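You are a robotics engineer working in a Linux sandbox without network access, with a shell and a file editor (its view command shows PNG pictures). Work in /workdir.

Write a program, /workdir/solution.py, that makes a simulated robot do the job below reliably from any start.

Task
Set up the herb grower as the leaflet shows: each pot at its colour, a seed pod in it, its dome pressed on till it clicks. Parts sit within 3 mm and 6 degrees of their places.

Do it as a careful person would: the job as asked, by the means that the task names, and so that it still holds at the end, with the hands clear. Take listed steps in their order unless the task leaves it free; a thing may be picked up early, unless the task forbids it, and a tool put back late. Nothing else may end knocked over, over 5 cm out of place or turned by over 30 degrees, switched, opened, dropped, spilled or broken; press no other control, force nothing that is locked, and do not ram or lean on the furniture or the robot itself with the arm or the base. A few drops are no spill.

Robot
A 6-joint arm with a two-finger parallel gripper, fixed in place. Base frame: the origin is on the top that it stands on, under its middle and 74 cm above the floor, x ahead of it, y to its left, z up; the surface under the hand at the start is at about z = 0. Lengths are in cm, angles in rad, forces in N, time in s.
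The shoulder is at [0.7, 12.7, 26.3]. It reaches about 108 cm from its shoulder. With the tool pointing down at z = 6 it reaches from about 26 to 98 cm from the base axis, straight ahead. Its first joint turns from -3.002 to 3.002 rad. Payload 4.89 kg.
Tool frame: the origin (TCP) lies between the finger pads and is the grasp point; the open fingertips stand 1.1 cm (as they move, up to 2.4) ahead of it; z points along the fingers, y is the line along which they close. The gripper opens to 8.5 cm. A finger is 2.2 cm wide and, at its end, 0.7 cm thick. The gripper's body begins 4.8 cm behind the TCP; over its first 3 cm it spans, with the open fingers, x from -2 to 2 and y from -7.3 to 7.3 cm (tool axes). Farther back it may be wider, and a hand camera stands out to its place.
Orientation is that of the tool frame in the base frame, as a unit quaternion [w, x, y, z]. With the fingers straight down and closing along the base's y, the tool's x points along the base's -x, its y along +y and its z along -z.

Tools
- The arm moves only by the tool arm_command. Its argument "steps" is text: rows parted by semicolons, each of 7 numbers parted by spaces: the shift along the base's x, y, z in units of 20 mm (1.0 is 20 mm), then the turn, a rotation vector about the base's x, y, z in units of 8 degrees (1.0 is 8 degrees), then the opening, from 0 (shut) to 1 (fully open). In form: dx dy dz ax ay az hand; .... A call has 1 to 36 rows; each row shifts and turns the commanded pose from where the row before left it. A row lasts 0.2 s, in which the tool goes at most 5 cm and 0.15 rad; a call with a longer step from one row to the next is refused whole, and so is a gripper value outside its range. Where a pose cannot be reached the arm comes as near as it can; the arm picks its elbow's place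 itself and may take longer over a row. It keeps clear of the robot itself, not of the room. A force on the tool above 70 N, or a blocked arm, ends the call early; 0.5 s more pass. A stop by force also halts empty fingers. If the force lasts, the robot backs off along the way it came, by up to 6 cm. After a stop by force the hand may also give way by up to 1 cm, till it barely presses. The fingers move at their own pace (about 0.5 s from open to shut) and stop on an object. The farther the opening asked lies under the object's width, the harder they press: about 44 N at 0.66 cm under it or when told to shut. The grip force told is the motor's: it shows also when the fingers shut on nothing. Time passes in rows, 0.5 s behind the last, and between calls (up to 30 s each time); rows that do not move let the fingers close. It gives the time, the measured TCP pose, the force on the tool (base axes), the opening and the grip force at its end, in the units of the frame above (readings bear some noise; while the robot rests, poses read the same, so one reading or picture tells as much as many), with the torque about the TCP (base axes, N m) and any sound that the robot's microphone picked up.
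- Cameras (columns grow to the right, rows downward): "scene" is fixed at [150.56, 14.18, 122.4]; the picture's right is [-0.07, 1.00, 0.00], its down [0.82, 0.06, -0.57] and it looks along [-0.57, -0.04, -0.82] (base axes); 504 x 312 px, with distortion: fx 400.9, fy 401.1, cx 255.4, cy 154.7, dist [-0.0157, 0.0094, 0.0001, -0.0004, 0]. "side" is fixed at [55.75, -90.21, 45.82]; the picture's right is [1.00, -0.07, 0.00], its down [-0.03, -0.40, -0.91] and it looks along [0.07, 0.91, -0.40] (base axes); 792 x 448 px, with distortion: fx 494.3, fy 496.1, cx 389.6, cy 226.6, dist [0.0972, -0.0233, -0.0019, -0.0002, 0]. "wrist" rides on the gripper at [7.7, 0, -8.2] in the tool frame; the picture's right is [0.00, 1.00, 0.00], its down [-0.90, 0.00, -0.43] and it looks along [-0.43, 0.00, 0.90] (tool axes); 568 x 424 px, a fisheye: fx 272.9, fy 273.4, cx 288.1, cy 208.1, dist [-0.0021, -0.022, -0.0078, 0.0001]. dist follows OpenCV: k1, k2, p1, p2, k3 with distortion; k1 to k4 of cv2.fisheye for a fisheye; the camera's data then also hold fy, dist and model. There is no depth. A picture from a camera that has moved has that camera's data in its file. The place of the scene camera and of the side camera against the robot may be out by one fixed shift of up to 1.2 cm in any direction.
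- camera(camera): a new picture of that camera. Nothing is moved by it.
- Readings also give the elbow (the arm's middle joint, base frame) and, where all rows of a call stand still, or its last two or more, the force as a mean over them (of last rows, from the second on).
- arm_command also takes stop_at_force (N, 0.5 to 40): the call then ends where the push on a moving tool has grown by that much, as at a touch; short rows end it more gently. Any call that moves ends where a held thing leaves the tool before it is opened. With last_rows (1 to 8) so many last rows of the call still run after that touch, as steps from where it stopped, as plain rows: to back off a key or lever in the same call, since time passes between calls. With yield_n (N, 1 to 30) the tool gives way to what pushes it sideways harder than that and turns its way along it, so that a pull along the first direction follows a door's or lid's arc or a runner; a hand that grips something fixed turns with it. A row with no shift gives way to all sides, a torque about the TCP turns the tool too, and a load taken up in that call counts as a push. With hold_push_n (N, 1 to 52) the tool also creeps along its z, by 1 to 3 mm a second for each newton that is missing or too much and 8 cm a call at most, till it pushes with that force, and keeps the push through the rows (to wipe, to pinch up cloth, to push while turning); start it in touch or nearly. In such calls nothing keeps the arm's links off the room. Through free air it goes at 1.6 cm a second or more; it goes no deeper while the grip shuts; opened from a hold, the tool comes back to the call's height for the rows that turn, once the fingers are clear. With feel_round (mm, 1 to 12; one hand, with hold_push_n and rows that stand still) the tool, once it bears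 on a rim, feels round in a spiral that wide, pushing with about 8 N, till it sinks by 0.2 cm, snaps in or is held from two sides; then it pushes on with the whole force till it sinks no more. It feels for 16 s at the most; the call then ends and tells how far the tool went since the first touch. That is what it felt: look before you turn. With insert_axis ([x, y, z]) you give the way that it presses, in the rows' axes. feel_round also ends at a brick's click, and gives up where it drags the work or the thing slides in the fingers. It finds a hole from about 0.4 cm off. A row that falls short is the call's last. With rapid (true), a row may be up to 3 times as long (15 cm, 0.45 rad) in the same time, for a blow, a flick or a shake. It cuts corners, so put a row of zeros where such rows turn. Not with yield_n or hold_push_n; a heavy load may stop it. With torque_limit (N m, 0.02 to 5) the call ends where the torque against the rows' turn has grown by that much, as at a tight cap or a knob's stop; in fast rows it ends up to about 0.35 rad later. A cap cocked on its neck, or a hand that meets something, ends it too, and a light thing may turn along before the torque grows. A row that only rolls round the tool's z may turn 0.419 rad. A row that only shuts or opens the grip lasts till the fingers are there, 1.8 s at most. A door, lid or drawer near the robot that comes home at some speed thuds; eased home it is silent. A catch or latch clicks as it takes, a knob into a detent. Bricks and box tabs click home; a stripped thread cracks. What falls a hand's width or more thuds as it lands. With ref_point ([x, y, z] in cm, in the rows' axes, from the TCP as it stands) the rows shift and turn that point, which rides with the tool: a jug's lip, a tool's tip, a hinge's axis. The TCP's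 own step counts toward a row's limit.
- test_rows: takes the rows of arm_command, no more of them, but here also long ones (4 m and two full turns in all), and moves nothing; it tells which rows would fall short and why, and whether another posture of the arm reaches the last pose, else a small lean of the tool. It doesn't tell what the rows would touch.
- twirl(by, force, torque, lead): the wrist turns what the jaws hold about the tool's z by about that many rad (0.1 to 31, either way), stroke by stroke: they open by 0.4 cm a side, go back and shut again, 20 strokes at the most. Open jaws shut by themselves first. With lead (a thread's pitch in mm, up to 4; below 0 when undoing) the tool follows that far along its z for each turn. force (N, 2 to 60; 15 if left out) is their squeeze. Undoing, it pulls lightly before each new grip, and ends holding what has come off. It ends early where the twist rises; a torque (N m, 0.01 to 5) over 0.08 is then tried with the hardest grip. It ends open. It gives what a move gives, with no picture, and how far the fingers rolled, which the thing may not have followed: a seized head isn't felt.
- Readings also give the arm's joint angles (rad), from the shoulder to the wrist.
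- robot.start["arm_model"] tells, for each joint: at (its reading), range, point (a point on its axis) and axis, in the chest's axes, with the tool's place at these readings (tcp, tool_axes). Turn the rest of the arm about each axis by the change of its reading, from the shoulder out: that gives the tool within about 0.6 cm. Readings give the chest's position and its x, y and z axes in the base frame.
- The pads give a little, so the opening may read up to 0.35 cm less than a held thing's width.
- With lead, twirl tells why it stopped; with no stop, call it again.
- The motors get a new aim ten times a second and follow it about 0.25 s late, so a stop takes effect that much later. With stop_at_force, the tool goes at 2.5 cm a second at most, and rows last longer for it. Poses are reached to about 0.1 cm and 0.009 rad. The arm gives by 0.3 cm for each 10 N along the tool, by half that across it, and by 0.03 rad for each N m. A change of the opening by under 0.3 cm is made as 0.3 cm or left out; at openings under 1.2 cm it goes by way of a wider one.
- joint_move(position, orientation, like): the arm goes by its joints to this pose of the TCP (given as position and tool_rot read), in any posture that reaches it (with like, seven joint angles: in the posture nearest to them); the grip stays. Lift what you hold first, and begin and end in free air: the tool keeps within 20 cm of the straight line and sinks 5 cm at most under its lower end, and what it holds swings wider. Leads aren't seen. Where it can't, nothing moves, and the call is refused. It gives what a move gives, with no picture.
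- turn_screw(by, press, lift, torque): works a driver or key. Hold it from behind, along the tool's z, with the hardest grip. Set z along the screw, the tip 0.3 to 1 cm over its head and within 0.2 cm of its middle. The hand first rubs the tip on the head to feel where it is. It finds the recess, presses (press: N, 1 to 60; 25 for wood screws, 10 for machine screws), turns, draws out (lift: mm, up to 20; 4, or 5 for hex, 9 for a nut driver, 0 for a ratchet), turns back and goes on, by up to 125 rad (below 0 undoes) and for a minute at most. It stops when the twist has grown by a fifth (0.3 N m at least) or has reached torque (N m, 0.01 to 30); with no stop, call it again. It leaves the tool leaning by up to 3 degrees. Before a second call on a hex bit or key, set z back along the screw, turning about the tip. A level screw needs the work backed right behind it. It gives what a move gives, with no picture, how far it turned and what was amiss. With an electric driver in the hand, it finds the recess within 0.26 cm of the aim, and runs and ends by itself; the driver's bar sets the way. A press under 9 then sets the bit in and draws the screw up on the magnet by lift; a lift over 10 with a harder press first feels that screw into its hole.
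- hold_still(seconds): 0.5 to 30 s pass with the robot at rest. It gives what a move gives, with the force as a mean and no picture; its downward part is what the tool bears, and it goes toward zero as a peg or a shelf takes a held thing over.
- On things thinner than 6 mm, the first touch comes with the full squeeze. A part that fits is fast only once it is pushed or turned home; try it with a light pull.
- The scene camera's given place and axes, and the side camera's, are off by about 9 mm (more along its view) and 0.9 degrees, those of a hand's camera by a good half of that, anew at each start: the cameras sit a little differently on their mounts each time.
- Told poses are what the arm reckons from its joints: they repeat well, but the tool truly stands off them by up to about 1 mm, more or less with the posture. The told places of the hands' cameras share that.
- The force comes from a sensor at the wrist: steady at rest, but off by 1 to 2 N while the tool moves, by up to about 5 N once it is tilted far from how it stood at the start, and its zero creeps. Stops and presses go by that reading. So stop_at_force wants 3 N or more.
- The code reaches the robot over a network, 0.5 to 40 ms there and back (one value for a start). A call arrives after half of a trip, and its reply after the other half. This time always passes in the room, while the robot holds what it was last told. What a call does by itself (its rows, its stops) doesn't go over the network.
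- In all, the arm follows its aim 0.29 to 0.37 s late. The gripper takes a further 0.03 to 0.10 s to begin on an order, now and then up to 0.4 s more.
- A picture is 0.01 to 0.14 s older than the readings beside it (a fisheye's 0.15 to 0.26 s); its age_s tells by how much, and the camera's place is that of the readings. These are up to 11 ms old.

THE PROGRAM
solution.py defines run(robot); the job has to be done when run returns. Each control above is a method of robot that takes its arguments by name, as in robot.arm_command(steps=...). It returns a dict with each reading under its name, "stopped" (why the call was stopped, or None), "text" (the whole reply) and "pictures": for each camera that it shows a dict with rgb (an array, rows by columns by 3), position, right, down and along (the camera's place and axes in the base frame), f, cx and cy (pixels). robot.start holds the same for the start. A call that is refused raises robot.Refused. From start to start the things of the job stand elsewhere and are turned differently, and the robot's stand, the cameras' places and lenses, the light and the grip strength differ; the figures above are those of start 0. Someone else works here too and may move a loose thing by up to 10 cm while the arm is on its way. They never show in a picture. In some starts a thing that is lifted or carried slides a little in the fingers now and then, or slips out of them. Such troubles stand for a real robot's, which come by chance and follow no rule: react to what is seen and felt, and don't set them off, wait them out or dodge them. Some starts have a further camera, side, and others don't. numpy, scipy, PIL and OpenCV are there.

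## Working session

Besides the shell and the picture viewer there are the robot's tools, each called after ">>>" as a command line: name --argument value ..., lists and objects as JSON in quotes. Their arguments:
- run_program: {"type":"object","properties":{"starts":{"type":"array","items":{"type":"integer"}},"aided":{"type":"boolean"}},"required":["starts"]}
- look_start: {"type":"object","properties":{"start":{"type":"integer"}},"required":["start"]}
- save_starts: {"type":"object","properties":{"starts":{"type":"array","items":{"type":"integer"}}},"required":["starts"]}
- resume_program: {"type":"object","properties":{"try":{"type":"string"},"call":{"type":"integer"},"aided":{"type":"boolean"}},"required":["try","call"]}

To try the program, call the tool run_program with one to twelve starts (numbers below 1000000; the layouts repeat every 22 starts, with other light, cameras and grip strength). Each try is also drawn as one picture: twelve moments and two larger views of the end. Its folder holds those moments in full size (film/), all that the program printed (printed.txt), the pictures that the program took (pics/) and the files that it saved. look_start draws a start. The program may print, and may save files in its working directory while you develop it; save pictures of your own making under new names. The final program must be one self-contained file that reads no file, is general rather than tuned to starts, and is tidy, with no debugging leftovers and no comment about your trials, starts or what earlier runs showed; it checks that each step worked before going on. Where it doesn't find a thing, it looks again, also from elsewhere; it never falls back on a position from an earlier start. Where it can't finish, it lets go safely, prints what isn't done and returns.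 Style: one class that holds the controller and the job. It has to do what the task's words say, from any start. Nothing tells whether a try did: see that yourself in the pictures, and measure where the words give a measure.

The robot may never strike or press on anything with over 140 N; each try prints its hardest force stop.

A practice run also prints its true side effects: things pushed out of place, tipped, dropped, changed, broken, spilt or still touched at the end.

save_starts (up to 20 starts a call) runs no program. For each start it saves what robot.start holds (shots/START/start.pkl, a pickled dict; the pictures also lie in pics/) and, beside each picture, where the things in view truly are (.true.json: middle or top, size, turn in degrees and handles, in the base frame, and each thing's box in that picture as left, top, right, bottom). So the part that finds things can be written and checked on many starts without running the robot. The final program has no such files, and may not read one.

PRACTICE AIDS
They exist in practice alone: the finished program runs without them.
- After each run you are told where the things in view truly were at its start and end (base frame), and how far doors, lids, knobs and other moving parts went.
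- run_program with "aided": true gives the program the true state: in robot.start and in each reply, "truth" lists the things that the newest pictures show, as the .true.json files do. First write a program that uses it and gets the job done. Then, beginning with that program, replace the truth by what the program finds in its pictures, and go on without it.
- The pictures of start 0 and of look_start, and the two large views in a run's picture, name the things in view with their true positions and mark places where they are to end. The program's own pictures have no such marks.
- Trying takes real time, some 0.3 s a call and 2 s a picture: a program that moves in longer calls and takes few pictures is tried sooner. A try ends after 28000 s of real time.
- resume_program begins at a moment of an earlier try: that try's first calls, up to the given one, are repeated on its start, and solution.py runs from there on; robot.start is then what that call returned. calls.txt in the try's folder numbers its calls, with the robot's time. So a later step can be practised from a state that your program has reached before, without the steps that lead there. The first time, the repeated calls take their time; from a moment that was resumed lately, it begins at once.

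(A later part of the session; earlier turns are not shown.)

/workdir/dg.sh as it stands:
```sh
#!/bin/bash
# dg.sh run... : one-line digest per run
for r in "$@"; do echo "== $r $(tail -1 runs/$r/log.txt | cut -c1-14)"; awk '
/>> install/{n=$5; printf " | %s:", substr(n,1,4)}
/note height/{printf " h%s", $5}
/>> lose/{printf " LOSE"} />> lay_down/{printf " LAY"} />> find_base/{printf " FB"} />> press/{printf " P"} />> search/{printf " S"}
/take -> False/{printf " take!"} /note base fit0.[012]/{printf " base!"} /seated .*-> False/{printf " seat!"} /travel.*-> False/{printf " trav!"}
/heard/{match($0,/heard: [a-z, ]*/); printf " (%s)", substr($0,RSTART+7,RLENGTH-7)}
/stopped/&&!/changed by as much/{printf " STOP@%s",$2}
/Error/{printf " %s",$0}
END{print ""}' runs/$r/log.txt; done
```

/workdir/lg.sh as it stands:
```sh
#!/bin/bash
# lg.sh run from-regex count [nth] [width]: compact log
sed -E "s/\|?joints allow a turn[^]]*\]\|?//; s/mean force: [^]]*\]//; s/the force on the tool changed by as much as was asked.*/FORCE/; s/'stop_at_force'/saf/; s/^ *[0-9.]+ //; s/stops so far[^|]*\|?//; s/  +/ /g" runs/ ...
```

>>> run_program --starts '[418,419,421,422,425,426,427,431,434,435,436,437]' --aided true

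```text
start 418: the program ran to its end; ended at 1033 s after 548 calls; force stops 0; side effects: none; picture: runs/024_start418/film.png
truly, at the start (base frame, cm): herb grower base middle [56.3, 8.7, 3.5], turned 45.0 degrees; bamboo deck middle [86.7, 20.3, 2.0], turned 138.0 degrees; water gauge middle [90.1, 43.9, 5.4], turned -132.0 degrees; green net pot middle [48.1, -15.5, 3.4], turned -135.0 degrees; peat seed pod middle [44.1, -20.0, 3.5], turned -52.0 degrees; purple net pot middle [67.8, -22.2, 2.1], turned 133.0 degrees; peat seed pod middle [56.2, -34.8, 3.5], turned 124.0 degrees; yellow net pot middle [42.6, -6.6, 3.4], turned 10.0 degrees; peat seed pod middle [20.4, -5.6, 2.7], turned 6.0 degrees; red net pot middle [53.7, -21.2, 3.4], turned -135.0 degrees; peat seed pod middle [51.6, -29.1, 3.5], turned 86.0 degrees; lamp post middle [103.7, 31.4, 2.4], turned 48.0 degrees; grow lamp middle [94.5, 28.8, 3.4], turned -42.0 degrees; seedling dome middle [38.9, -26.3, 2.5], turned -47.0 degrees; seedling dome middle [45.3, -40.9, 2.5], turned -175.0 degrees; seedling dome middle [31.5, -20.4, 2.5], turned 51.0 degrees
truly, at the end (base frame, cm): herb grower base middle [56.3, 8.7, 3.5], turned 45.0 degrees; bamboo deck middle [57.4, 7.7, 6.6], turned 45.0 degrees; water gauge middle [66.6, 15.9, 6.6], turned -163.0 degrees; green net pot middle [49.5, 0.8, 6.0], turned -150.0 degrees; peat seed pod middle [53.6, 5.0, 6.5], turned -25.0 degrees; purple net pot middle [53.7, 5.0, 6.0], turned 46.0 degrees; peat seed pod middle [49.5, 0.7, 6.5], turned 147.0 degrees; yellow net pot middle [57.9, 9.3, 6.0], turned 38.0 degrees; peat seed pod middle [62.2, 13.6, 6.5], turned 42.0 degrees; red net pot middle [62.1, 13.6, 6.0], turned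 -120.0 degrees; peat seed pod middle [57.8, 9.4, 6.5], turned 142.0 degrees; lamp post middle [53.1, 11.7, 13.5], turned 45.0 degrees; grow lamp middle [55.4, 9.3, 22.2], turned 45.0 degrees; seedling dome middle [57.9, 9.3, 9.0], turned 0.0 degrees; seedling dome middle [53.7, 5.0, 9.0], turned -131.0 degrees; seedling dome middle [62.1, 13.6, 9.0], turned 81.0 degrees
The herb grower is set up.

start 419: the program ran to its end; ended at 1027 s after 548 calls; force stops 0; side effects: none; picture: runs/024_start419/film.png
truly, at the start (base frame, cm): herb grower base middle [44.7, -1.0, 3.5], turned -41.0 degrees; bamboo deck middle [77.1, 7.0, 2.0], turned 130.0 degrees; water gauge middle [83.4, 30.0, 5.4], turned -140.0 degrees; green net pot middle [36.2, -27.7, 3.4], turned -136.0 degrees; peat seed pod middle [28.4, -30.5, 3.5], turned 147.0 degrees; purple net pot middle [49.7, -28.0, 2.6], turned 139.0 degrees; peat seed pod middle [45.3, -49.3, 2.7], turned 134.0 degrees; yellow net pot middle [30.6, -22.0, 3.4], turned -136.0 degrees; peat seed pod middle [20.1, -21.1, 1.4], turned 40.0 degrees; red net pot middle [45.3, -38.5, 3.4], turned 14.0 degrees; peat seed pod middle [35.7, -39.4, 3.5], turned -136.0 degrees; lamp post middle [95.4, 15.9, 2.4], turned 40.0 degrees; grow lamp middle [89.2, 8.4, 3.4], turned -49.0 degrees; seedling dome middle [24.0, -39.6, 2.5], turned -136.0 degrees; seedling dome middle [37.6, -53.7, 2.5], turned 114.0 degrees; seedling dome middle [18.4, -33.9, 2.5], turned -136.0 degrees
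truly, at the end (base frame, cm): herb grower base middle [44.7, -1.0, 3.5], turned -41.0 degrees; bamboo deck middle [43.7, -2.2, 6.6], turned -41.0 degrees; water gauge middle [52.2, -10.8, 6.6], turned -165.0 degrees; green net pot middle [36.2, 5.4, 6.0], turned -92.0 degrees; peat seed pod middle [40.8, 1.3, 6.5], turned -160.0 degrees; purple net pot middle [40.8, 1.4, 6.0], turned -174.0 degrees; peat seed pod middle [36.2, 5.4, 6.5], turned -175.0 degrees; yellow net pot middle [45.2, -2.6, 6.0], turned -103.0 degrees; peat seed pod middle [49.6, -6.6, 6.5], turned 76.0 degrees; red net pot middle [49.8, -6.5, 6.0], turned 64.0 degrees; peat seed pod middle [45.2, -2.7, 6.5], turned -88.0 degrees; lamp post middle [47.5, 2.3, 13.5], turned 49.0 degrees; grow lamp middle [45.4, -0.2, 22.2], turned -41.0 degrees; seedling dome middle [45.2, -2.6, 9.0], turned -27.0 degrees; seedling dome middle [40.8, 1.4, 9.0], turned 159.0 degrees; seedling dome middle [49.8, -6.5, 9.0], turned -12.0 degrees
The herb grower is set up.

start 421: the program ran to its end; ended at 1303 s after 649 calls; force stops 0; side effects: none; picture: runs/024_start421/film.png
truly, at the start (base frame, cm): herb grower base middle [49.7, 2.2, 3.5], turned 148.0 degrees; bamboo deck middle [80.4, 12.8, 2.0], turned 141.0 degrees; water gauge middle [82.3, 36.6, 5.4], turned -129.0 degrees; green net pot middle [41.0, -22.6, 3.4], turned -135.0 degrees; peat seed pod middle [33.9, -25.7, 3.5], turned 77.0 degrees; purple net pot middle [52.9, -37.9, 3.4], turned -140.0 degrees; peat seed pod middle [46.3, -39.9, 3.5], turned -135.0 degrees; yellow net pot middle [35.4, -17.0, 3.4], turned -135.0 degrees; peat seed pod middle [24.4, -21.7, 3.5], turned -22.0 degrees; red net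 pot middle [47.1, -31.4, 3.4], turned -174.0 degrees; peat seed pod middle [40.7, -34.3, 3.5], turned -135.0 degrees; lamp post middle [96.7, 24.9, 2.4], turned 51.0 degrees; grow lamp middle [87.6, 21.8, 3.4], turned -39.0 degrees; seedling dome middle [29.0, -34.6, 2.5], turned -135.0 degrees; seedling dome middle [43.1, -45.8, 2.5], turned -78.0 degrees; seedling dome middle [23.3, -29.0, 2.5], turned -135.0 degrees
truly, at the end (base frame, cm): herb grower base middle [49.7, 2.2, 3.5], turned 148.0 degrees; bamboo deck middle [50.5, 3.5, 6.6], turned 148.0 degrees; water gauge middle [40.6, 10.5, 6.6], turned -131.0 degrees; green net pot middle [59.0, -2.8, 6.0], turned -107.0 degrees; peat seed pod middle [48.7, 3.6, 6.5], turned 118.0 degrees; purple net pot middle [53.9, 0.4, 6.0], turned -111.0 degrees; peat seed pod middle [53.8, 0.4, 6.5], turned -92.0 degrees; yellow net pot middle [48.8, 3.6, 6.0], turned -107.0 degrees; peat seed pod middle [43.7, 6.7, 6.5], turned 25.0 degrees; red net pot middle [43.7, 6.7, 6.0], turned -145.0 degrees; peat seed pod middle [59.2, -2.8, 6.5], turned -91.0 degrees; lamp post middle [70.2, 8.9, 0.8], turned 45.0 degrees; grow lamp middle [87.6, 21.8, 3.4], turned -39.0 degrees; seedling dome middle [53.9, 0.4, 9.0], turned -137.0 degrees; seedling dome middle [48.8, 3.6, 9.0], turned 41.0 degrees; seedling dome middle [43.7, 6.7, 9.0], turned -152.0 degrees
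Stopped: the post could not be fitted. Not fitted: lamp, post.

start 422: the program ran to its end; ended at 1013 s after 536 calls; force stops 0; side effects: none; picture: runs/024_start422/film.png
truly, at the start (base frame, cm): herb grower base middle [52.8, 5.8, 3.5], turned -64.0 degrees; bamboo deck middle [87.8, 18.7, 2.0], turned 137.0 degrees; water gauge middle [91.4, 42.3, 5.4], turned -133.0 degrees; green net pot middle [49.5, -15.4, 3.4], turned 106.0 degrees; peat seed pod middle [43.8, -19.4, 3.5], turned -36.0 degrees; purple net pot middle [64.6, -18.8, 2.6], turned 8.0 degrees; peat seed pod middle [55.1, -37.3, 3.5], turned -64.0 degrees; yellow net pot middle [42.4, -9.9, 3.4], turned -135.0 degrees; peat seed pod middle [34.5, -16.5, 3.5], turned -177.0 degrees; red net pot middle [57.1, -24.2, 3.4], turned 31.0 degrees; peat seed pod middle [50.5, -29.0, 3.5], turned 37.0 degrees; lamp post middle [104.9, 29.7, 2.4], turned 47.0 degrees; grow lamp middle [92.8, 29.9, 3.4], turned -41.0 degrees; seedling dome middle [36.1, -27.6, 2.5], turned -135.0 degrees; seedling dome middle [48.7, -44.8, 2.2], turned -26.0 degrees; seedling dome middle [30.4, -21.9, 2.5], turned -135.0 degrees
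truly, at the end (base frame, cm): herb grower base middle [52.8, 5.8, 3.5], turned -64.0 degrees; bamboo deck middle [51.4, 5.2, 6.6], turned -65.0 degrees; water gauge middle [55.9, -6.2, 6.6], turned 178.0 degrees; green net pot middle [47.7, 15.0, 6.0], turned 145.0 degrees; peat seed pod middle [47.7, 15.1, 6.5], turned 10.0 degrees; purple net pot middle [50.3, 9.6, 6.0], turned 3.0 degrees; peat seed pod middle [50.4, 9.6, 6.5], turned -11.0 degrees; yellow net pot middle [52.8, 4.1, 6.0], turned -111.0 degrees; peat seed pod middle [55.5, -1.4, 6.5], turned -108.0 degrees; red net pot middle [55.5, -1.3, 6.0], turned 21.0 degrees; peat seed pod middle [52.7, 4.0, 6.5], turned 97.0 degrees; lamp post middle [56.7, 7.8, 13.5], turned 116.0 degrees; grow lamp middle [53.7, 6.5, 22.2], turned -64.0 degrees; seedling dome middle [52.8, 4.1, 9.0], turned -4.0 degrees; seedling dome middle [50.3, 9.6, 9.0], turned 28.0 degrees; seedling dome middle [55.5, -1.3, 9.0], turned -95.0 degrees
The herb grower is set up.

start 425: the program ran to its end; ended at 1022 s after 557 calls; force stops 0; side effects: none; picture: runs/024_start425/film.png
truly, at the start (base frame, cm): herb grower base middle [55.5, 9.0, 3.5], turned 51.0 degrees; bamboo deck middle [87.1, 22.1, 2.0], turned 129.0 degrees; water gauge middle [93.7, 45.0, 5.4], turned -141.0 degrees; green net pot middle [48.1, -15.5, 3.4], turned -135.0 degrees; peat seed pod middle [40.2, -21.3, 3.5], turned 169.0 degrees; purple net pot middle [63.0, -28.2, 3.4], turned -29.0 degrees; peat seed pod middle [60.0, -36.6, 2.7], turned 41.0 degrees; yellow net pot middle [42.3, -5.5, 3.4], turned 41.0 degrees; peat seed pod middle [38.5, -12.2, 3.5], turned -173.0 degrees; red net pot middle [53.7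, -21.2, 3.4], turned -135.0 degrees; peat seed pod middle [48.7, -24.0, 3.5], turned 45.0 degrees; lamp post middle [105.5, 30.7, 2.4], turned 39.0 degrees; grow lamp middle [96.0, 29.4, 3.4], turned -51.0 degrees; seedling dome middle [36.1, -27.6, 2.5], turned -135.0 degrees; seedling dome middle [42.1, -51.1, 1.7], turned 128.0 degrees; seedling dome middle [30.4, -21.9, 2.5], turned -135.0 degrees
truly, at the end (base frame, cm): herb grower base middle [55.5, 9.0, 3.5], turned 51.0 degrees; bamboo deck middle [56.6, 8.1, 6.6], turned 51.0 degrees; water gauge middle [64.9, 17.1, 6.6], turned -163.0 degrees; green net pot middle [49.3, 0.3, 6.0], turned -129.0 degrees; peat seed pod middle [53.2, 5.1, 6.5], turned -145.0 degrees; purple net pot middle [53.2, 5.1, 6.0], turned -9.0 degrees; peat seed pod middle [56.9, 9.8, 6.5], turned 98.0 degrees; yellow net pot middle [56.9, 9.8, 6.0], turned 2.0 degrees; peat seed pod middle [60.6, 14.5, 6.5], turned -129.0 degrees; red net pot middle [60.7, 14.5, 6.0], turned -113.0 degrees; peat seed pod middle [49.1, 0.3, 6.5], turned 66.0 degrees; lamp post middle [52.0, 11.8, 13.5], turned 51.0 degrees; grow lamp middle [54.6, 9.7, 22.2], turned 51.0 degrees; seedling dome middle [53.2, 5.1, 9.0], turned -114.0 degrees; seedling dome middle [56.9, 9.8, 9.0], turned 178.0 degrees; seedling dome middle [60.7, 14.5, 9.0], turned -54.0 degrees
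The herb grower is set up.

start 426: the program ran to its end; ended at 1373 s after 684 calls; force stops 0; side effects: none; picture: runs/024_start426/film.png
truly, at the start (base frame, cm): herb grower base middle [49.7, 2.5, 3.5], turned -51.0 degrees; bamboo deck middle [83.3, 13.4, 2.0], turned 140.0 degrees; water gauge middle [85.6, 37.1, 5.4], turned -130.0 degrees; green net pot middle [42.6, -20.3, 3.4], turned 76.0 degrees; peat seed pod middle [38.5, -25.1, 3.5], turned -135.0 degrees; purple net pot middle [59.3, -28.1, 3.4], turned -25.0 degrees; peat seed pod middle [52.3, -39.2, 3.5], turned -111.0 degrees; yellow net pot middle [38.9, -13.4, 3.4], turned -135.0 degrees; peat seed pod middle [20.2, -14.1, 2.7], turned -58.0 degrees; red net pot middle [51.7, -22.7, 3.4], turned 22.0 degrees; peat seed pod middle [47.7, -29.8, 3.5], turned -46.0 degrees; lamp post middle [99.8, 25.2, 2.4], turned 50.0 degrees; grow lamp middle [90.7, 22.2, 3.4], turned -40.0 degrees; seedling dome middle [32.5, -31.1, 2.5], turned -135.0 degrees; seedling dome middle [44.6, -43.7, 2.5], turned -78.0 degrees; seedling dome middle [26.8, -22.4, 2.5], turned -145.0 degrees
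truly, at the end (base frame, cm): herb grower base middle [49.7, 2.5, 3.5], turned -51.0 degrees; bamboo deck middle [48.5, 1.5, 6.6], turned -51.0 degrees; water gauge middle [55.7, -8.4, 6.6], turned 179.0 degrees; green net pot middle [42.4, 10.2, 6.0], turned 144.0 degrees; peat seed pod middle [42.3, 10.2, 6.5], turned -80.0 degrees; purple net pot middle [46.3, 5.5, 6.0], turned -3.0 degrees; peat seed pod middle [46.2, 5.5, 6.5], turned -51.0 degrees; yellow net pot middle [50.1, 0.8, 6.0], turned -141.0 degrees; peat seed pod middle [53.8, -3.9, 6.5], turned -35.0 degrees; red net pot middle [53.9, -3.8, 6.0], turned 45.0 degrees; peat seed pod middle [50.0, 0.8, 6.5], turned -6.0 degrees; lamp post middle [70.3, 8.8, 0.8], turned 45.0 degrees; grow lamp middle [90.7, 22.2, 3.4], turned -40.0 degrees; seedling dome middle [50.1, 0.8, 9.0], turned -141.0 degrees; seedling dome middle [46.3, 5.5, 9.0], turned -23.0 degrees; seedling dome middle [53.9, -3.8, 9.0], turned -120.0 degrees
Stopped: the post could not be fitted. Not fitted: lamp, post.

start 427: the program ran to its end; ended at 1036 s after 559 calls; force stops 0; side effects: none; picture: runs/024_start427/film.png
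truly, at the start (base frame, cm): herb grower base middle [51.7, 12.3, 3.5], turned -122.0 degrees; bamboo deck middle [88.0, 17.5, 2.0], turned 138.0 degrees; water gauge middle [91.3, 41.1, 5.4], turned -132.0 degrees; green net pot middle [48.1, -15.5, 3.4], turned -135.0 degrees; peat seed pod middle [41.5, -23.3, 3.5], turned 153.0 degrees; purple net pot middle [61.7, -27.2, 3.4], turned 171.0 degrees; peat seed pod middle [53.4, -32.9, 3.5], turned -135.0 degrees; yellow net pot middle [38.9, -13.4, 3.4], turned 170.0 degrees; peat seed pod middle [25.6, -1.0, 2.7], turned -175.0 degrees; red net pot middle [53.7, -21.2, 3.4], turned -135.0 degrees; peat seed pod middle [47.7, -27.2, 3.5], turned -135.0 degrees; lamp post middle [105.0, 28.7, 2.4], turned 48.0 degrees; grow lamp middle [95.8, 26.0, 3.4], turned -42.0 degrees; seedling dome middle [36.1, -27.6, 2.5], turned -135.0 degrees; seedling dome middle [32.4, -37.3, 1.7], turned 55.0 degrees; seedling dome middle [31.9, -18.6, 2.5], turned -15.0 degrees
truly, at the end (base frame, cm): herb grower base middle [51.7, 12.3, 3.5], turned -122.0 degrees; bamboo deck middle [50.3, 13.1, 6.6], turned -122.0 degrees; water gauge middle [43.2, 3.2, 6.6], turned 135.0 degrees; green net pot middle [56.6, 21.6, 6.0], turned -77.0 degrees; peat seed pod middle [53.5, 16.5, 6.5], turned -168.0 degrees; purple net pot middle [53.5, 16.5, 6.0], turned -159.0 degrees; peat seed pod middle [50.2, 11.4, 6.5], turned -72.0 degrees; yellow net pot middle [50.2, 11.4, 6.0], turned -149.0 degrees; peat seed pod middle [46.9, 6.4, 6.5], turned -180.0 degrees; red net pot middle [46.9, 6.3, 6.0], turned -92.0 degrees; peat seed pod middle [56.6, 21.6, 6.5], turned -77.0 degrees; lamp post middle [55.5, 10.1, 13.5], turned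 58.0 degrees; grow lamp middle [52.8, 12.0, 22.2], turned -122.0 degrees; seedling dome middle [56.6, 21.6, 9.0], turned -77.0 degrees; seedling dome middle [50.2, 11.4, 9.0], turned 127.0 degrees; seedling dome middle [46.9, 6.3, 9.0], turned -2.0 degrees
The herb grower is set up.

start 431: the program ran to its end; ended at 972 s after 528 calls; force stops 0; side effects: none; picture: runs/024_start431/film.png
truly, at the start (base frame, cm): herb grower base middle [48.7, 0.9, 3.5], turned 45.0 degrees; bamboo deck middle [80.7, 16.1, 2.0], turned 119.0 degrees; water gauge middle [91.5, 37.4, 5.4], turned -151.0 degrees; green net pot middle [41.0, -22.6, 3.4], turned -135.0 degrees; peat seed pod middle [35.0, -28.6, 3.5], turned -135.0 degrees; purple net pot middle [54.9, -23.5, 2.6], turned -53.0 degrees; peat seed pod middle [48.4, -46.9, 2.7], turned -29.0 degrees; yellow net pot middle [35.4, -17.0, 3.4], turned -135.0 degrees; peat seed pod middle [24.8, -16.4, 1.4], turned -131.0 degrees; red net pot middle [47.9, -34.7, 3.4], turned -123.0 degrees; peat seed pod middle [38.5, -33.5, 3.5], turned 90.0 degrees; lamp post middle [100.4, 21.1, 2.4], turned 29.0 degrees; grow lamp middle [90.8, 21.6, 3.4], turned -61.0 degrees; seedling dome middle [29.0, -34.6, 2.5], turned -135.0 degrees; seedling dome middle [31.6, -50.0, 1.7], turned 149.0 degrees; seedling dome middle [23.9, -28.3, 2.5], turned -56.0 degrees
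truly, at the end (base frame, cm): herb grower base middle [48.7, 0.9, 3.5], turned 45.0 degrees; bamboo deck middle [49.8, -0.2, 6.6], turned 45.0 degrees; water gauge middle [59.1, 7.9, 6.6], turned -166.0 degrees; green net pot middle [41.8, -7.0, 6.0], turned -120.0 degrees; peat seed pod middle [50.3, 1.4, 6.5], turned -75.0 degrees; purple net pot middle [46.0, -2.6, 6.0], turned -45.0 degrees; peat seed pod middle [41.9, -6.9, 6.5], turned 2.0 degrees; yellow net pot middle [50.3, 1.4, 6.0], turned -105.0 degrees; peat seed pod middle [54.3, 5.7, 6.5], turned -90.0 degrees; red net pot middle [54.5, 5.7, 6.0], turned -93.0 degrees; peat seed pod middle [45.9, -2.5, 6.5], turned 134.0 degrees; lamp post middle [45.5, 3.9, 13.5], turned 45.0 degrees; grow lamp middle [47.9, 1.6, 22.2], turned 45.0 degrees; seedling dome middle [50.3, 1.4, 9.0], turned -45.0 degrees; seedling dome middle [41.8, -7.0, 9.0], turned 179.0 degrees; seedling dome middle [54.5, 5.7, 9.0], turned -73.0 degrees
The herb grower is set up.

start 434: the program ran to its end; ended at 1377 s after 705 calls; force stops 0; side effects: none; picture: runs/024_start434/film.png
truly, at the start (base frame, cm): herb grower base middle [48.9, 3.2, 3.5], turned -30.0 degrees; bamboo deck middle [74.6, 11.2, 2.0], turned 129.0 degrees; water gauge middle [81.4, 34.1, 5.4], turned -141.0 degrees; green net pot middle [40.4, -21.7, 3.4], turned -134.0 degrees; peat seed pod middle [34.2, -30.0, 3.5], turned -95.0 degrees; purple net pot middle [53.2, -29.6, 3.4], turned -144.0 degrees; peat seed pod middle [48.9, -46.8, 2.7], turned 159.0 degrees; yellow net pot middle [35.5, -12.1, 3.4], turned 7.0 degrees; peat seed pod middle [25.9, -19.9, 3.5], turned 27.0 degrees; red net pot middle [47.1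, -25.8, 3.4], turned 135.0 degrees; peat seed pod middle [41.0, -37.0, 3.5], turned 145.0 degrees; lamp post middle [93.1, 19.7, 2.4], turned 39.0 degrees; grow lamp middle [83.6, 18.4, 3.4], turned -51.0 degrees; seedling dome middle [28.7, -34.0, 2.5], turned -134.0 degrees; seedling dome middle [39.2, -49.5, 2.5], turned -179.0 degrees; seedling dome middle [22.9, -28.5, 2.5], turned -134.0 degrees
truly, at the end (base frame, cm): herb grower base middle [48.9, 3.2, 3.5], turned -30.0 degrees; bamboo deck middle [48.1, 1.9, 6.6], turned -30.0 degrees; water gauge middle [58.3, -4.9, 6.6], turned -153.0 degrees; green net pot middle [39.4, 7.8, 6.0], turned -88.0 degrees; peat seed pod middle [39.4, 7.7, 6.5], turned -30.0 degrees; purple net pot middle [44.7, 4.8, 6.0], turned -114.0 degrees; peat seed pod middle [49.8, 1.8, 6.5], turned -144.0 degrees; yellow net pot middle [49.8, 1.8, 6.0], turned 51.0 degrees; peat seed pod middle [54.9, -1.1, 6.5], turned 69.0 degrees; red net pot middle [55.0, -1.2, 6.0], turned 164.0 degrees; peat seed pod middle [44.8, 4.8, 6.5], turned -150.0 degrees; lamp post middle [70.8, 1.0, 0.8], turned 45.0 degrees; grow lamp middle [83.6, 18.4, 3.4], turned -51.0 degrees; seedling dome middle [49.8, 1.8, 9.0], turned -149.0 degrees; seedling dome middle [39.4, 7.8, 9.0], turned -134.0 degrees; seedling dome middle [55.0, -1.2, 9.0], turned -30.0 degrees
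Stopped: the post could not be fitted. Not fitted: lamp, post.

start 435: the program ran to its end; ended at 1142 s after 586 calls; force stops 0; side effects: none; picture: runs/024_start435/film.png
truly, at the start (base frame, cm): herb grower base middle [56.3, 7.6, 3.5], turned 41.0 degrees; bamboo deck middle [88.8, 21.7, 2.0], turned 141.0 degrees; water gauge middle [90.9, 45.5, 5.4], turned -129.0 degrees; green net pot middle [48.7, -14.1, 3.4], turned -39.0 degrees; peat seed pod middle [42.1, -21.6, 3.5], turned -135.0 degrees; purple net pot middle [66.0, -17.0, 2.6], turned 66.0 degrees; peat seed pod middle [57.8, -36.9, 2.7], turned 42.0 degrees; yellow net pot middle [42.4, -9.9, 3.4], turned -135.0 degrees; peat seed pod middle [29.6, -11.8, 1.4], turned -117.0 degrees; red net pot middle [53.7, -21.2, 3.4], turned -135.0 degrees; peat seed pod middle [48.4, -24.9, 3.5], turned -177.0 degrees; lamp post middle [105.1, 33.7, 2.4], turned 51.0 degrees; grow lamp middle [96.1, 30.6, 3.4], turned -39.0 degrees; seedling dome middle [36.1, -27.6, 2.5], turned -135.0 degrees; seedling dome middle [51.8, -40.7, 2.5], turned 88.0 degrees; seedling dome middle [27.4, -21.8, 2.5], turned 101.0 degrees
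truly, at the end (base frame, cm): herb grower base middle [56.3, 7.6, 3.5], turned 41.0 degrees; bamboo deck middle [57.3, 6.5, 6.6], turned 41.0 degrees; water gauge middle [67.0, 13.8, 6.6], turned -165.0 degrees; green net pot middle [48.9, 0.3, 6.0], turned -57.0 degrees; peat seed pod middle [48.8, 0.1, 6.5], turned -109.0 degrees; purple net pot middle [53.4, 4.1, 6.0], turned 91.0 degrees; peat seed pod middle [57.8, 7.9, 6.5], turned 102.0 degrees; yellow net pot middle [57.9, 8.0, 6.0], turned -132.0 degrees; peat seed pod middle [62.4, 11.7, 6.5], turned 11.0 degrees; red net pot middle [62.5, 11.9, 6.0], turned -124.0 degrees; peat seed pod middle [53.3, 4.0, 6.5], turned -141.0 degrees; lamp post middle [53.4, 10.8, 13.5], turned 41.0 degrees; grow lamp middle [55.4, 8.3, 22.2], turned 41.0 degrees; seedling dome middle [57.9, 8.0, 9.0], turned -140.0 degrees; seedling dome middle [48.9, 0.3, 9.0], turned 130.0 degrees; seedling dome middle [62.5, 11.9, 9.0], turned -174.0 degrees
The herb grower is set up.

start 436: the program ran to its end; ended at 967 s after 513 calls; force stops 0; side effects: none; picture: runs/024_start436/film.png
truly, at the start (base frame, cm): herb grower base middle [55.3, 8.9, 3.5], turned 47.0 degrees; bamboo deck middle [86.0, 20.4, 2.0], turned 122.0 degrees; water gauge middle [95.5, 42.3, 5.4], turned -148.0 degrees; green net pot middle [48.1, -15.6, 3.4], turned -135.0 degrees; peat seed pod middle [42.1, -21.6, 3.5], turned -135.0 degrees; purple net pot middle [69.9, -13.0, 2.6], turned -16.0 degrees; peat seed pod middle [56.8, -38.5, 2.7], turned -169.0 degrees; yellow net pot middle [42.4, -9.9, 3.4], turned -135.0 degrees; peat seed pod middle [36.8, -13.9, 3.5], turned 8.0 degrees; red net pot middle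 [52.9, -22.5, 3.4], turned 141.0 degrees; peat seed pod middle [47.7, -27.2, 3.5], turned -135.0 degrees; lamp post middle [105.3, 26.6, 2.4], turned 32.0 degrees; grow lamp middle [95.8, 26.5, 3.4], turned -58.0 degrees; seedling dome middle [36.1, -27.6, 2.5], turned -135.0 degrees; seedling dome middle [50.0, -41.8, 2.5], turned -15.0 degrees; seedling dome middle [29.9, -18.9, 2.5], turned 135.0 degrees
truly, at the end (base frame, cm): herb grower base middle [55.3, 8.9, 3.5], turned 47.0 degrees; bamboo deck middle [56.5, 7.9, 6.6], turned 47.0 degrees; water gauge middle [65.4, 16.2, 6.6], turned -176.0 degrees; green net pot middle [48.7, 0.8, 6.0], turned -118.0 degrees; peat seed pod middle [48.6, 0.8, 6.5], turned -103.0 degrees; purple net pot middle [52.9, 5.1, 6.0], turned 1.0 degrees; peat seed pod middle [56.8, 9.6, 6.5], turned -102.0 degrees; yellow net pot middle [56.9, 9.6, 6.0], turned -103.0 degrees; peat seed pod middle [61.1, 13.9, 6.5], turned 71.0 degrees; red net pot middle [61.0, 13.9, 6.0], turned -143.0 degrees; peat seed pod middle [52.7, 5.1, 6.5], turned -104.0 degrees; lamp post middle [52.1, 11.8, 13.5], turned 47.0 degrees; grow lamp middle [54.5, 9.6, 22.2], turned 47.0 degrees; seedling dome middle [48.7, 0.8, 9.0], turned -73.0 degrees; seedling dome middle [52.9, 5.1, 9.0], turned 32.0 degrees; seedling dome middle [61.0, 13.9, 9.0], turned -164.0 degrees
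The herb grower is set up.

start 437: the program ran to its end; ended at 1126 s after 575 calls; force stops 0; side effects: none; picture: runs/024_start437/film.png
truly, at the start (base frame, cm): herb grower base middle [57.7, 7.9, 3.5], turned 50.0 degrees; bamboo deck middle [89.6, 19.7, 2.0], turned 138.0 degrees; water gauge middle [92.8, 43.4, 5.4], turned -132.0 degrees; green net pot middle [47.4, -15.0, 3.4], turned -136.0 degrees; peat seed pod middle [41.2, -20.9, 3.5], turned -136.0 degrees; purple net pot middle [66.5, -21.1, 2.6], turned -48.0 degrees; peat seed pod middle [53.7, -34.9, 3.5], turned 162.0 degrees; yellow net pot middle [44.7, -8.3, 3.4], turned -61.0 degrees; peat seed pod middle [32.9, -5.9, 1.4], turned 38.0 degrees; red net pot middle [54.6, -20.5, 3.4], turned 79.0 degrees; peat seed pod middle [43.5, -25.9, 3.5], turned 10.0 degrees; lamp post middle [106.5, 31.0, 2.4], turned 48.0 degrees; grow lamp middle [97.3, 28.3, 3.4], turned -42.0 degrees; seedling dome middle [35.1, -26.8, 2.5], turned -136.0 degrees; seedling dome middle [47.4, -44.0, 2.3], turned 135.0 degrees; seedling dome middle [29.6, -21.0, 2.5], turned -136.0 degrees
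truly, at the end (base frame, cm): herb grower base middle [57.7, 7.9, 3.5], turned 50.0 degrees; bamboo deck middle [58.8, 7.0, 6.6], turned 50.0 degrees; water gauge middle [67.3, 15.8, 6.6], turned -157.0 degrees; green net pot middle [51.4, -0.6, 6.0], turned -115.0 degrees; peat seed pod middle [51.3, -0.5, 6.5], turned -117.0 degrees; purple net pot middle [55.3, 4.0, 6.0], turned -29.0 degrees; peat seed pod middle [59.1, 8.4, 6.5], turned -165.0 degrees; yellow net pot middle [59.2, 8.5, 6.0], turned -26.0 degrees; peat seed pod middle [62.9, 13.1, 6.5], turned 167.0 degrees; red net pot middle [62.9, 13.2, 6.0], turned 115.0 degrees; peat seed pod middle [55.2, 3.9, 6.5], turned 68.0 degrees; lamp post middle [54.3, 10.7, 13.5], turned 50.0 degrees; grow lamp middle [56.8, 8.6, 22.2], turned 50.0 degrees; seedling dome middle [59.2, 8.5, 9.0], turned -41.0 degrees; seedling dome middle [51.4, -0.6, 9.0], turned 170.0 degrees; seedling dome middle [62.9, 13.2, 9.0], turned -42.0 degrees
The herb grower is set up.
```

```bash
cd /workdir; for r in 421 426 434; do ./dg.sh 024_start$r | sed 's/.*| post/post/' | cut -c1-250; done; ./lg.sh 024_start421 '>> install post' 200 1 170 | grep ">> take\|>> lay\|note close" | head -12
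```

```text
== 024_start421 1302.6 c649   
post: LAY LOSE S LAY LOSE S LAY LOSE S LAY LOSE S LAY LOSE S LAY LOSE S LAY LOSE S LAY LOSE S     raise RuntimeError(f"the {name} could not be fitted") RuntimeError: the post could not be fitted
== 024_start426 1373.3 c684   
post: LAY LOSE S LAY LOSE S LAY LOSE S LAY LOSE S LAY LOSE S LAY LOSE S LAY LOSE S LAY LOSE S     raise RuntimeError(f"the {name} could not be fitted") RuntimeError: the post could not be fitted
== 024_start434 1376.6 c705   
post: LAY LOSE S LAY LOSE S LAY LOSE S LAY LOSE S LAY LOSE S LAY LOSE S LAY LOSE S LAY LOSE S     raise RuntimeError(f"the {name} could not be fitted") RuntimeError: the post could not be fitted
c400 >> take plan(post<88.98 31.19 2.37 tilt90.0 yaw48.7> c-2.57 lean-110 <96.12 25.31 4.45 tilt159.9 yaw140.4>)
c409 >> lay_down (R,R,R,R,..6)
c431 note close post<77.62 1.86 0.88 tilt89.7 yaw45.9> 0.75 (0.75,0.61,0.11)
c431 >> take plan(post<63.55 16.07 0.99 tilt90.3 yaw45.9> c-1.84 lean-90 <70.61 8.98 2.76 tilt179.2 yaw134.7>)
c440 >> lay_down (R,R,R,R,..6)
c462 note close post<77.55 1.97 0.89 tilt89.9 yaw45.2> 0.78 (0.78,0.66,0.12)
c462 >> take plan(post<63.44 16.15 0.94 tilt90.1 yaw45.2> c-1.79 lean-90 <70.47 9.03 2.74 tilt178.7 yaw134.8>)
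c471 >> lay_down (R,R,R,R,..6)
c493 note close post<77.57 1.96 0.92 tilt90.0 yaw45.0> 0.77 (0.77,0.67,0.09)
c493 >> take plan(post<63.42 16.09 0.92 tilt90.0 yaw45.0> c-1.76 lean-90 <70.45 8.98 2.74 tilt178.2 yaw135.0>)
c502 >> lay_down (R,R,R,R,..6)
c524 note close post<77.59 1.93 0.91 tilt89.9 yaw45.2> 0.75 (0.75,0.67,0.10)
```

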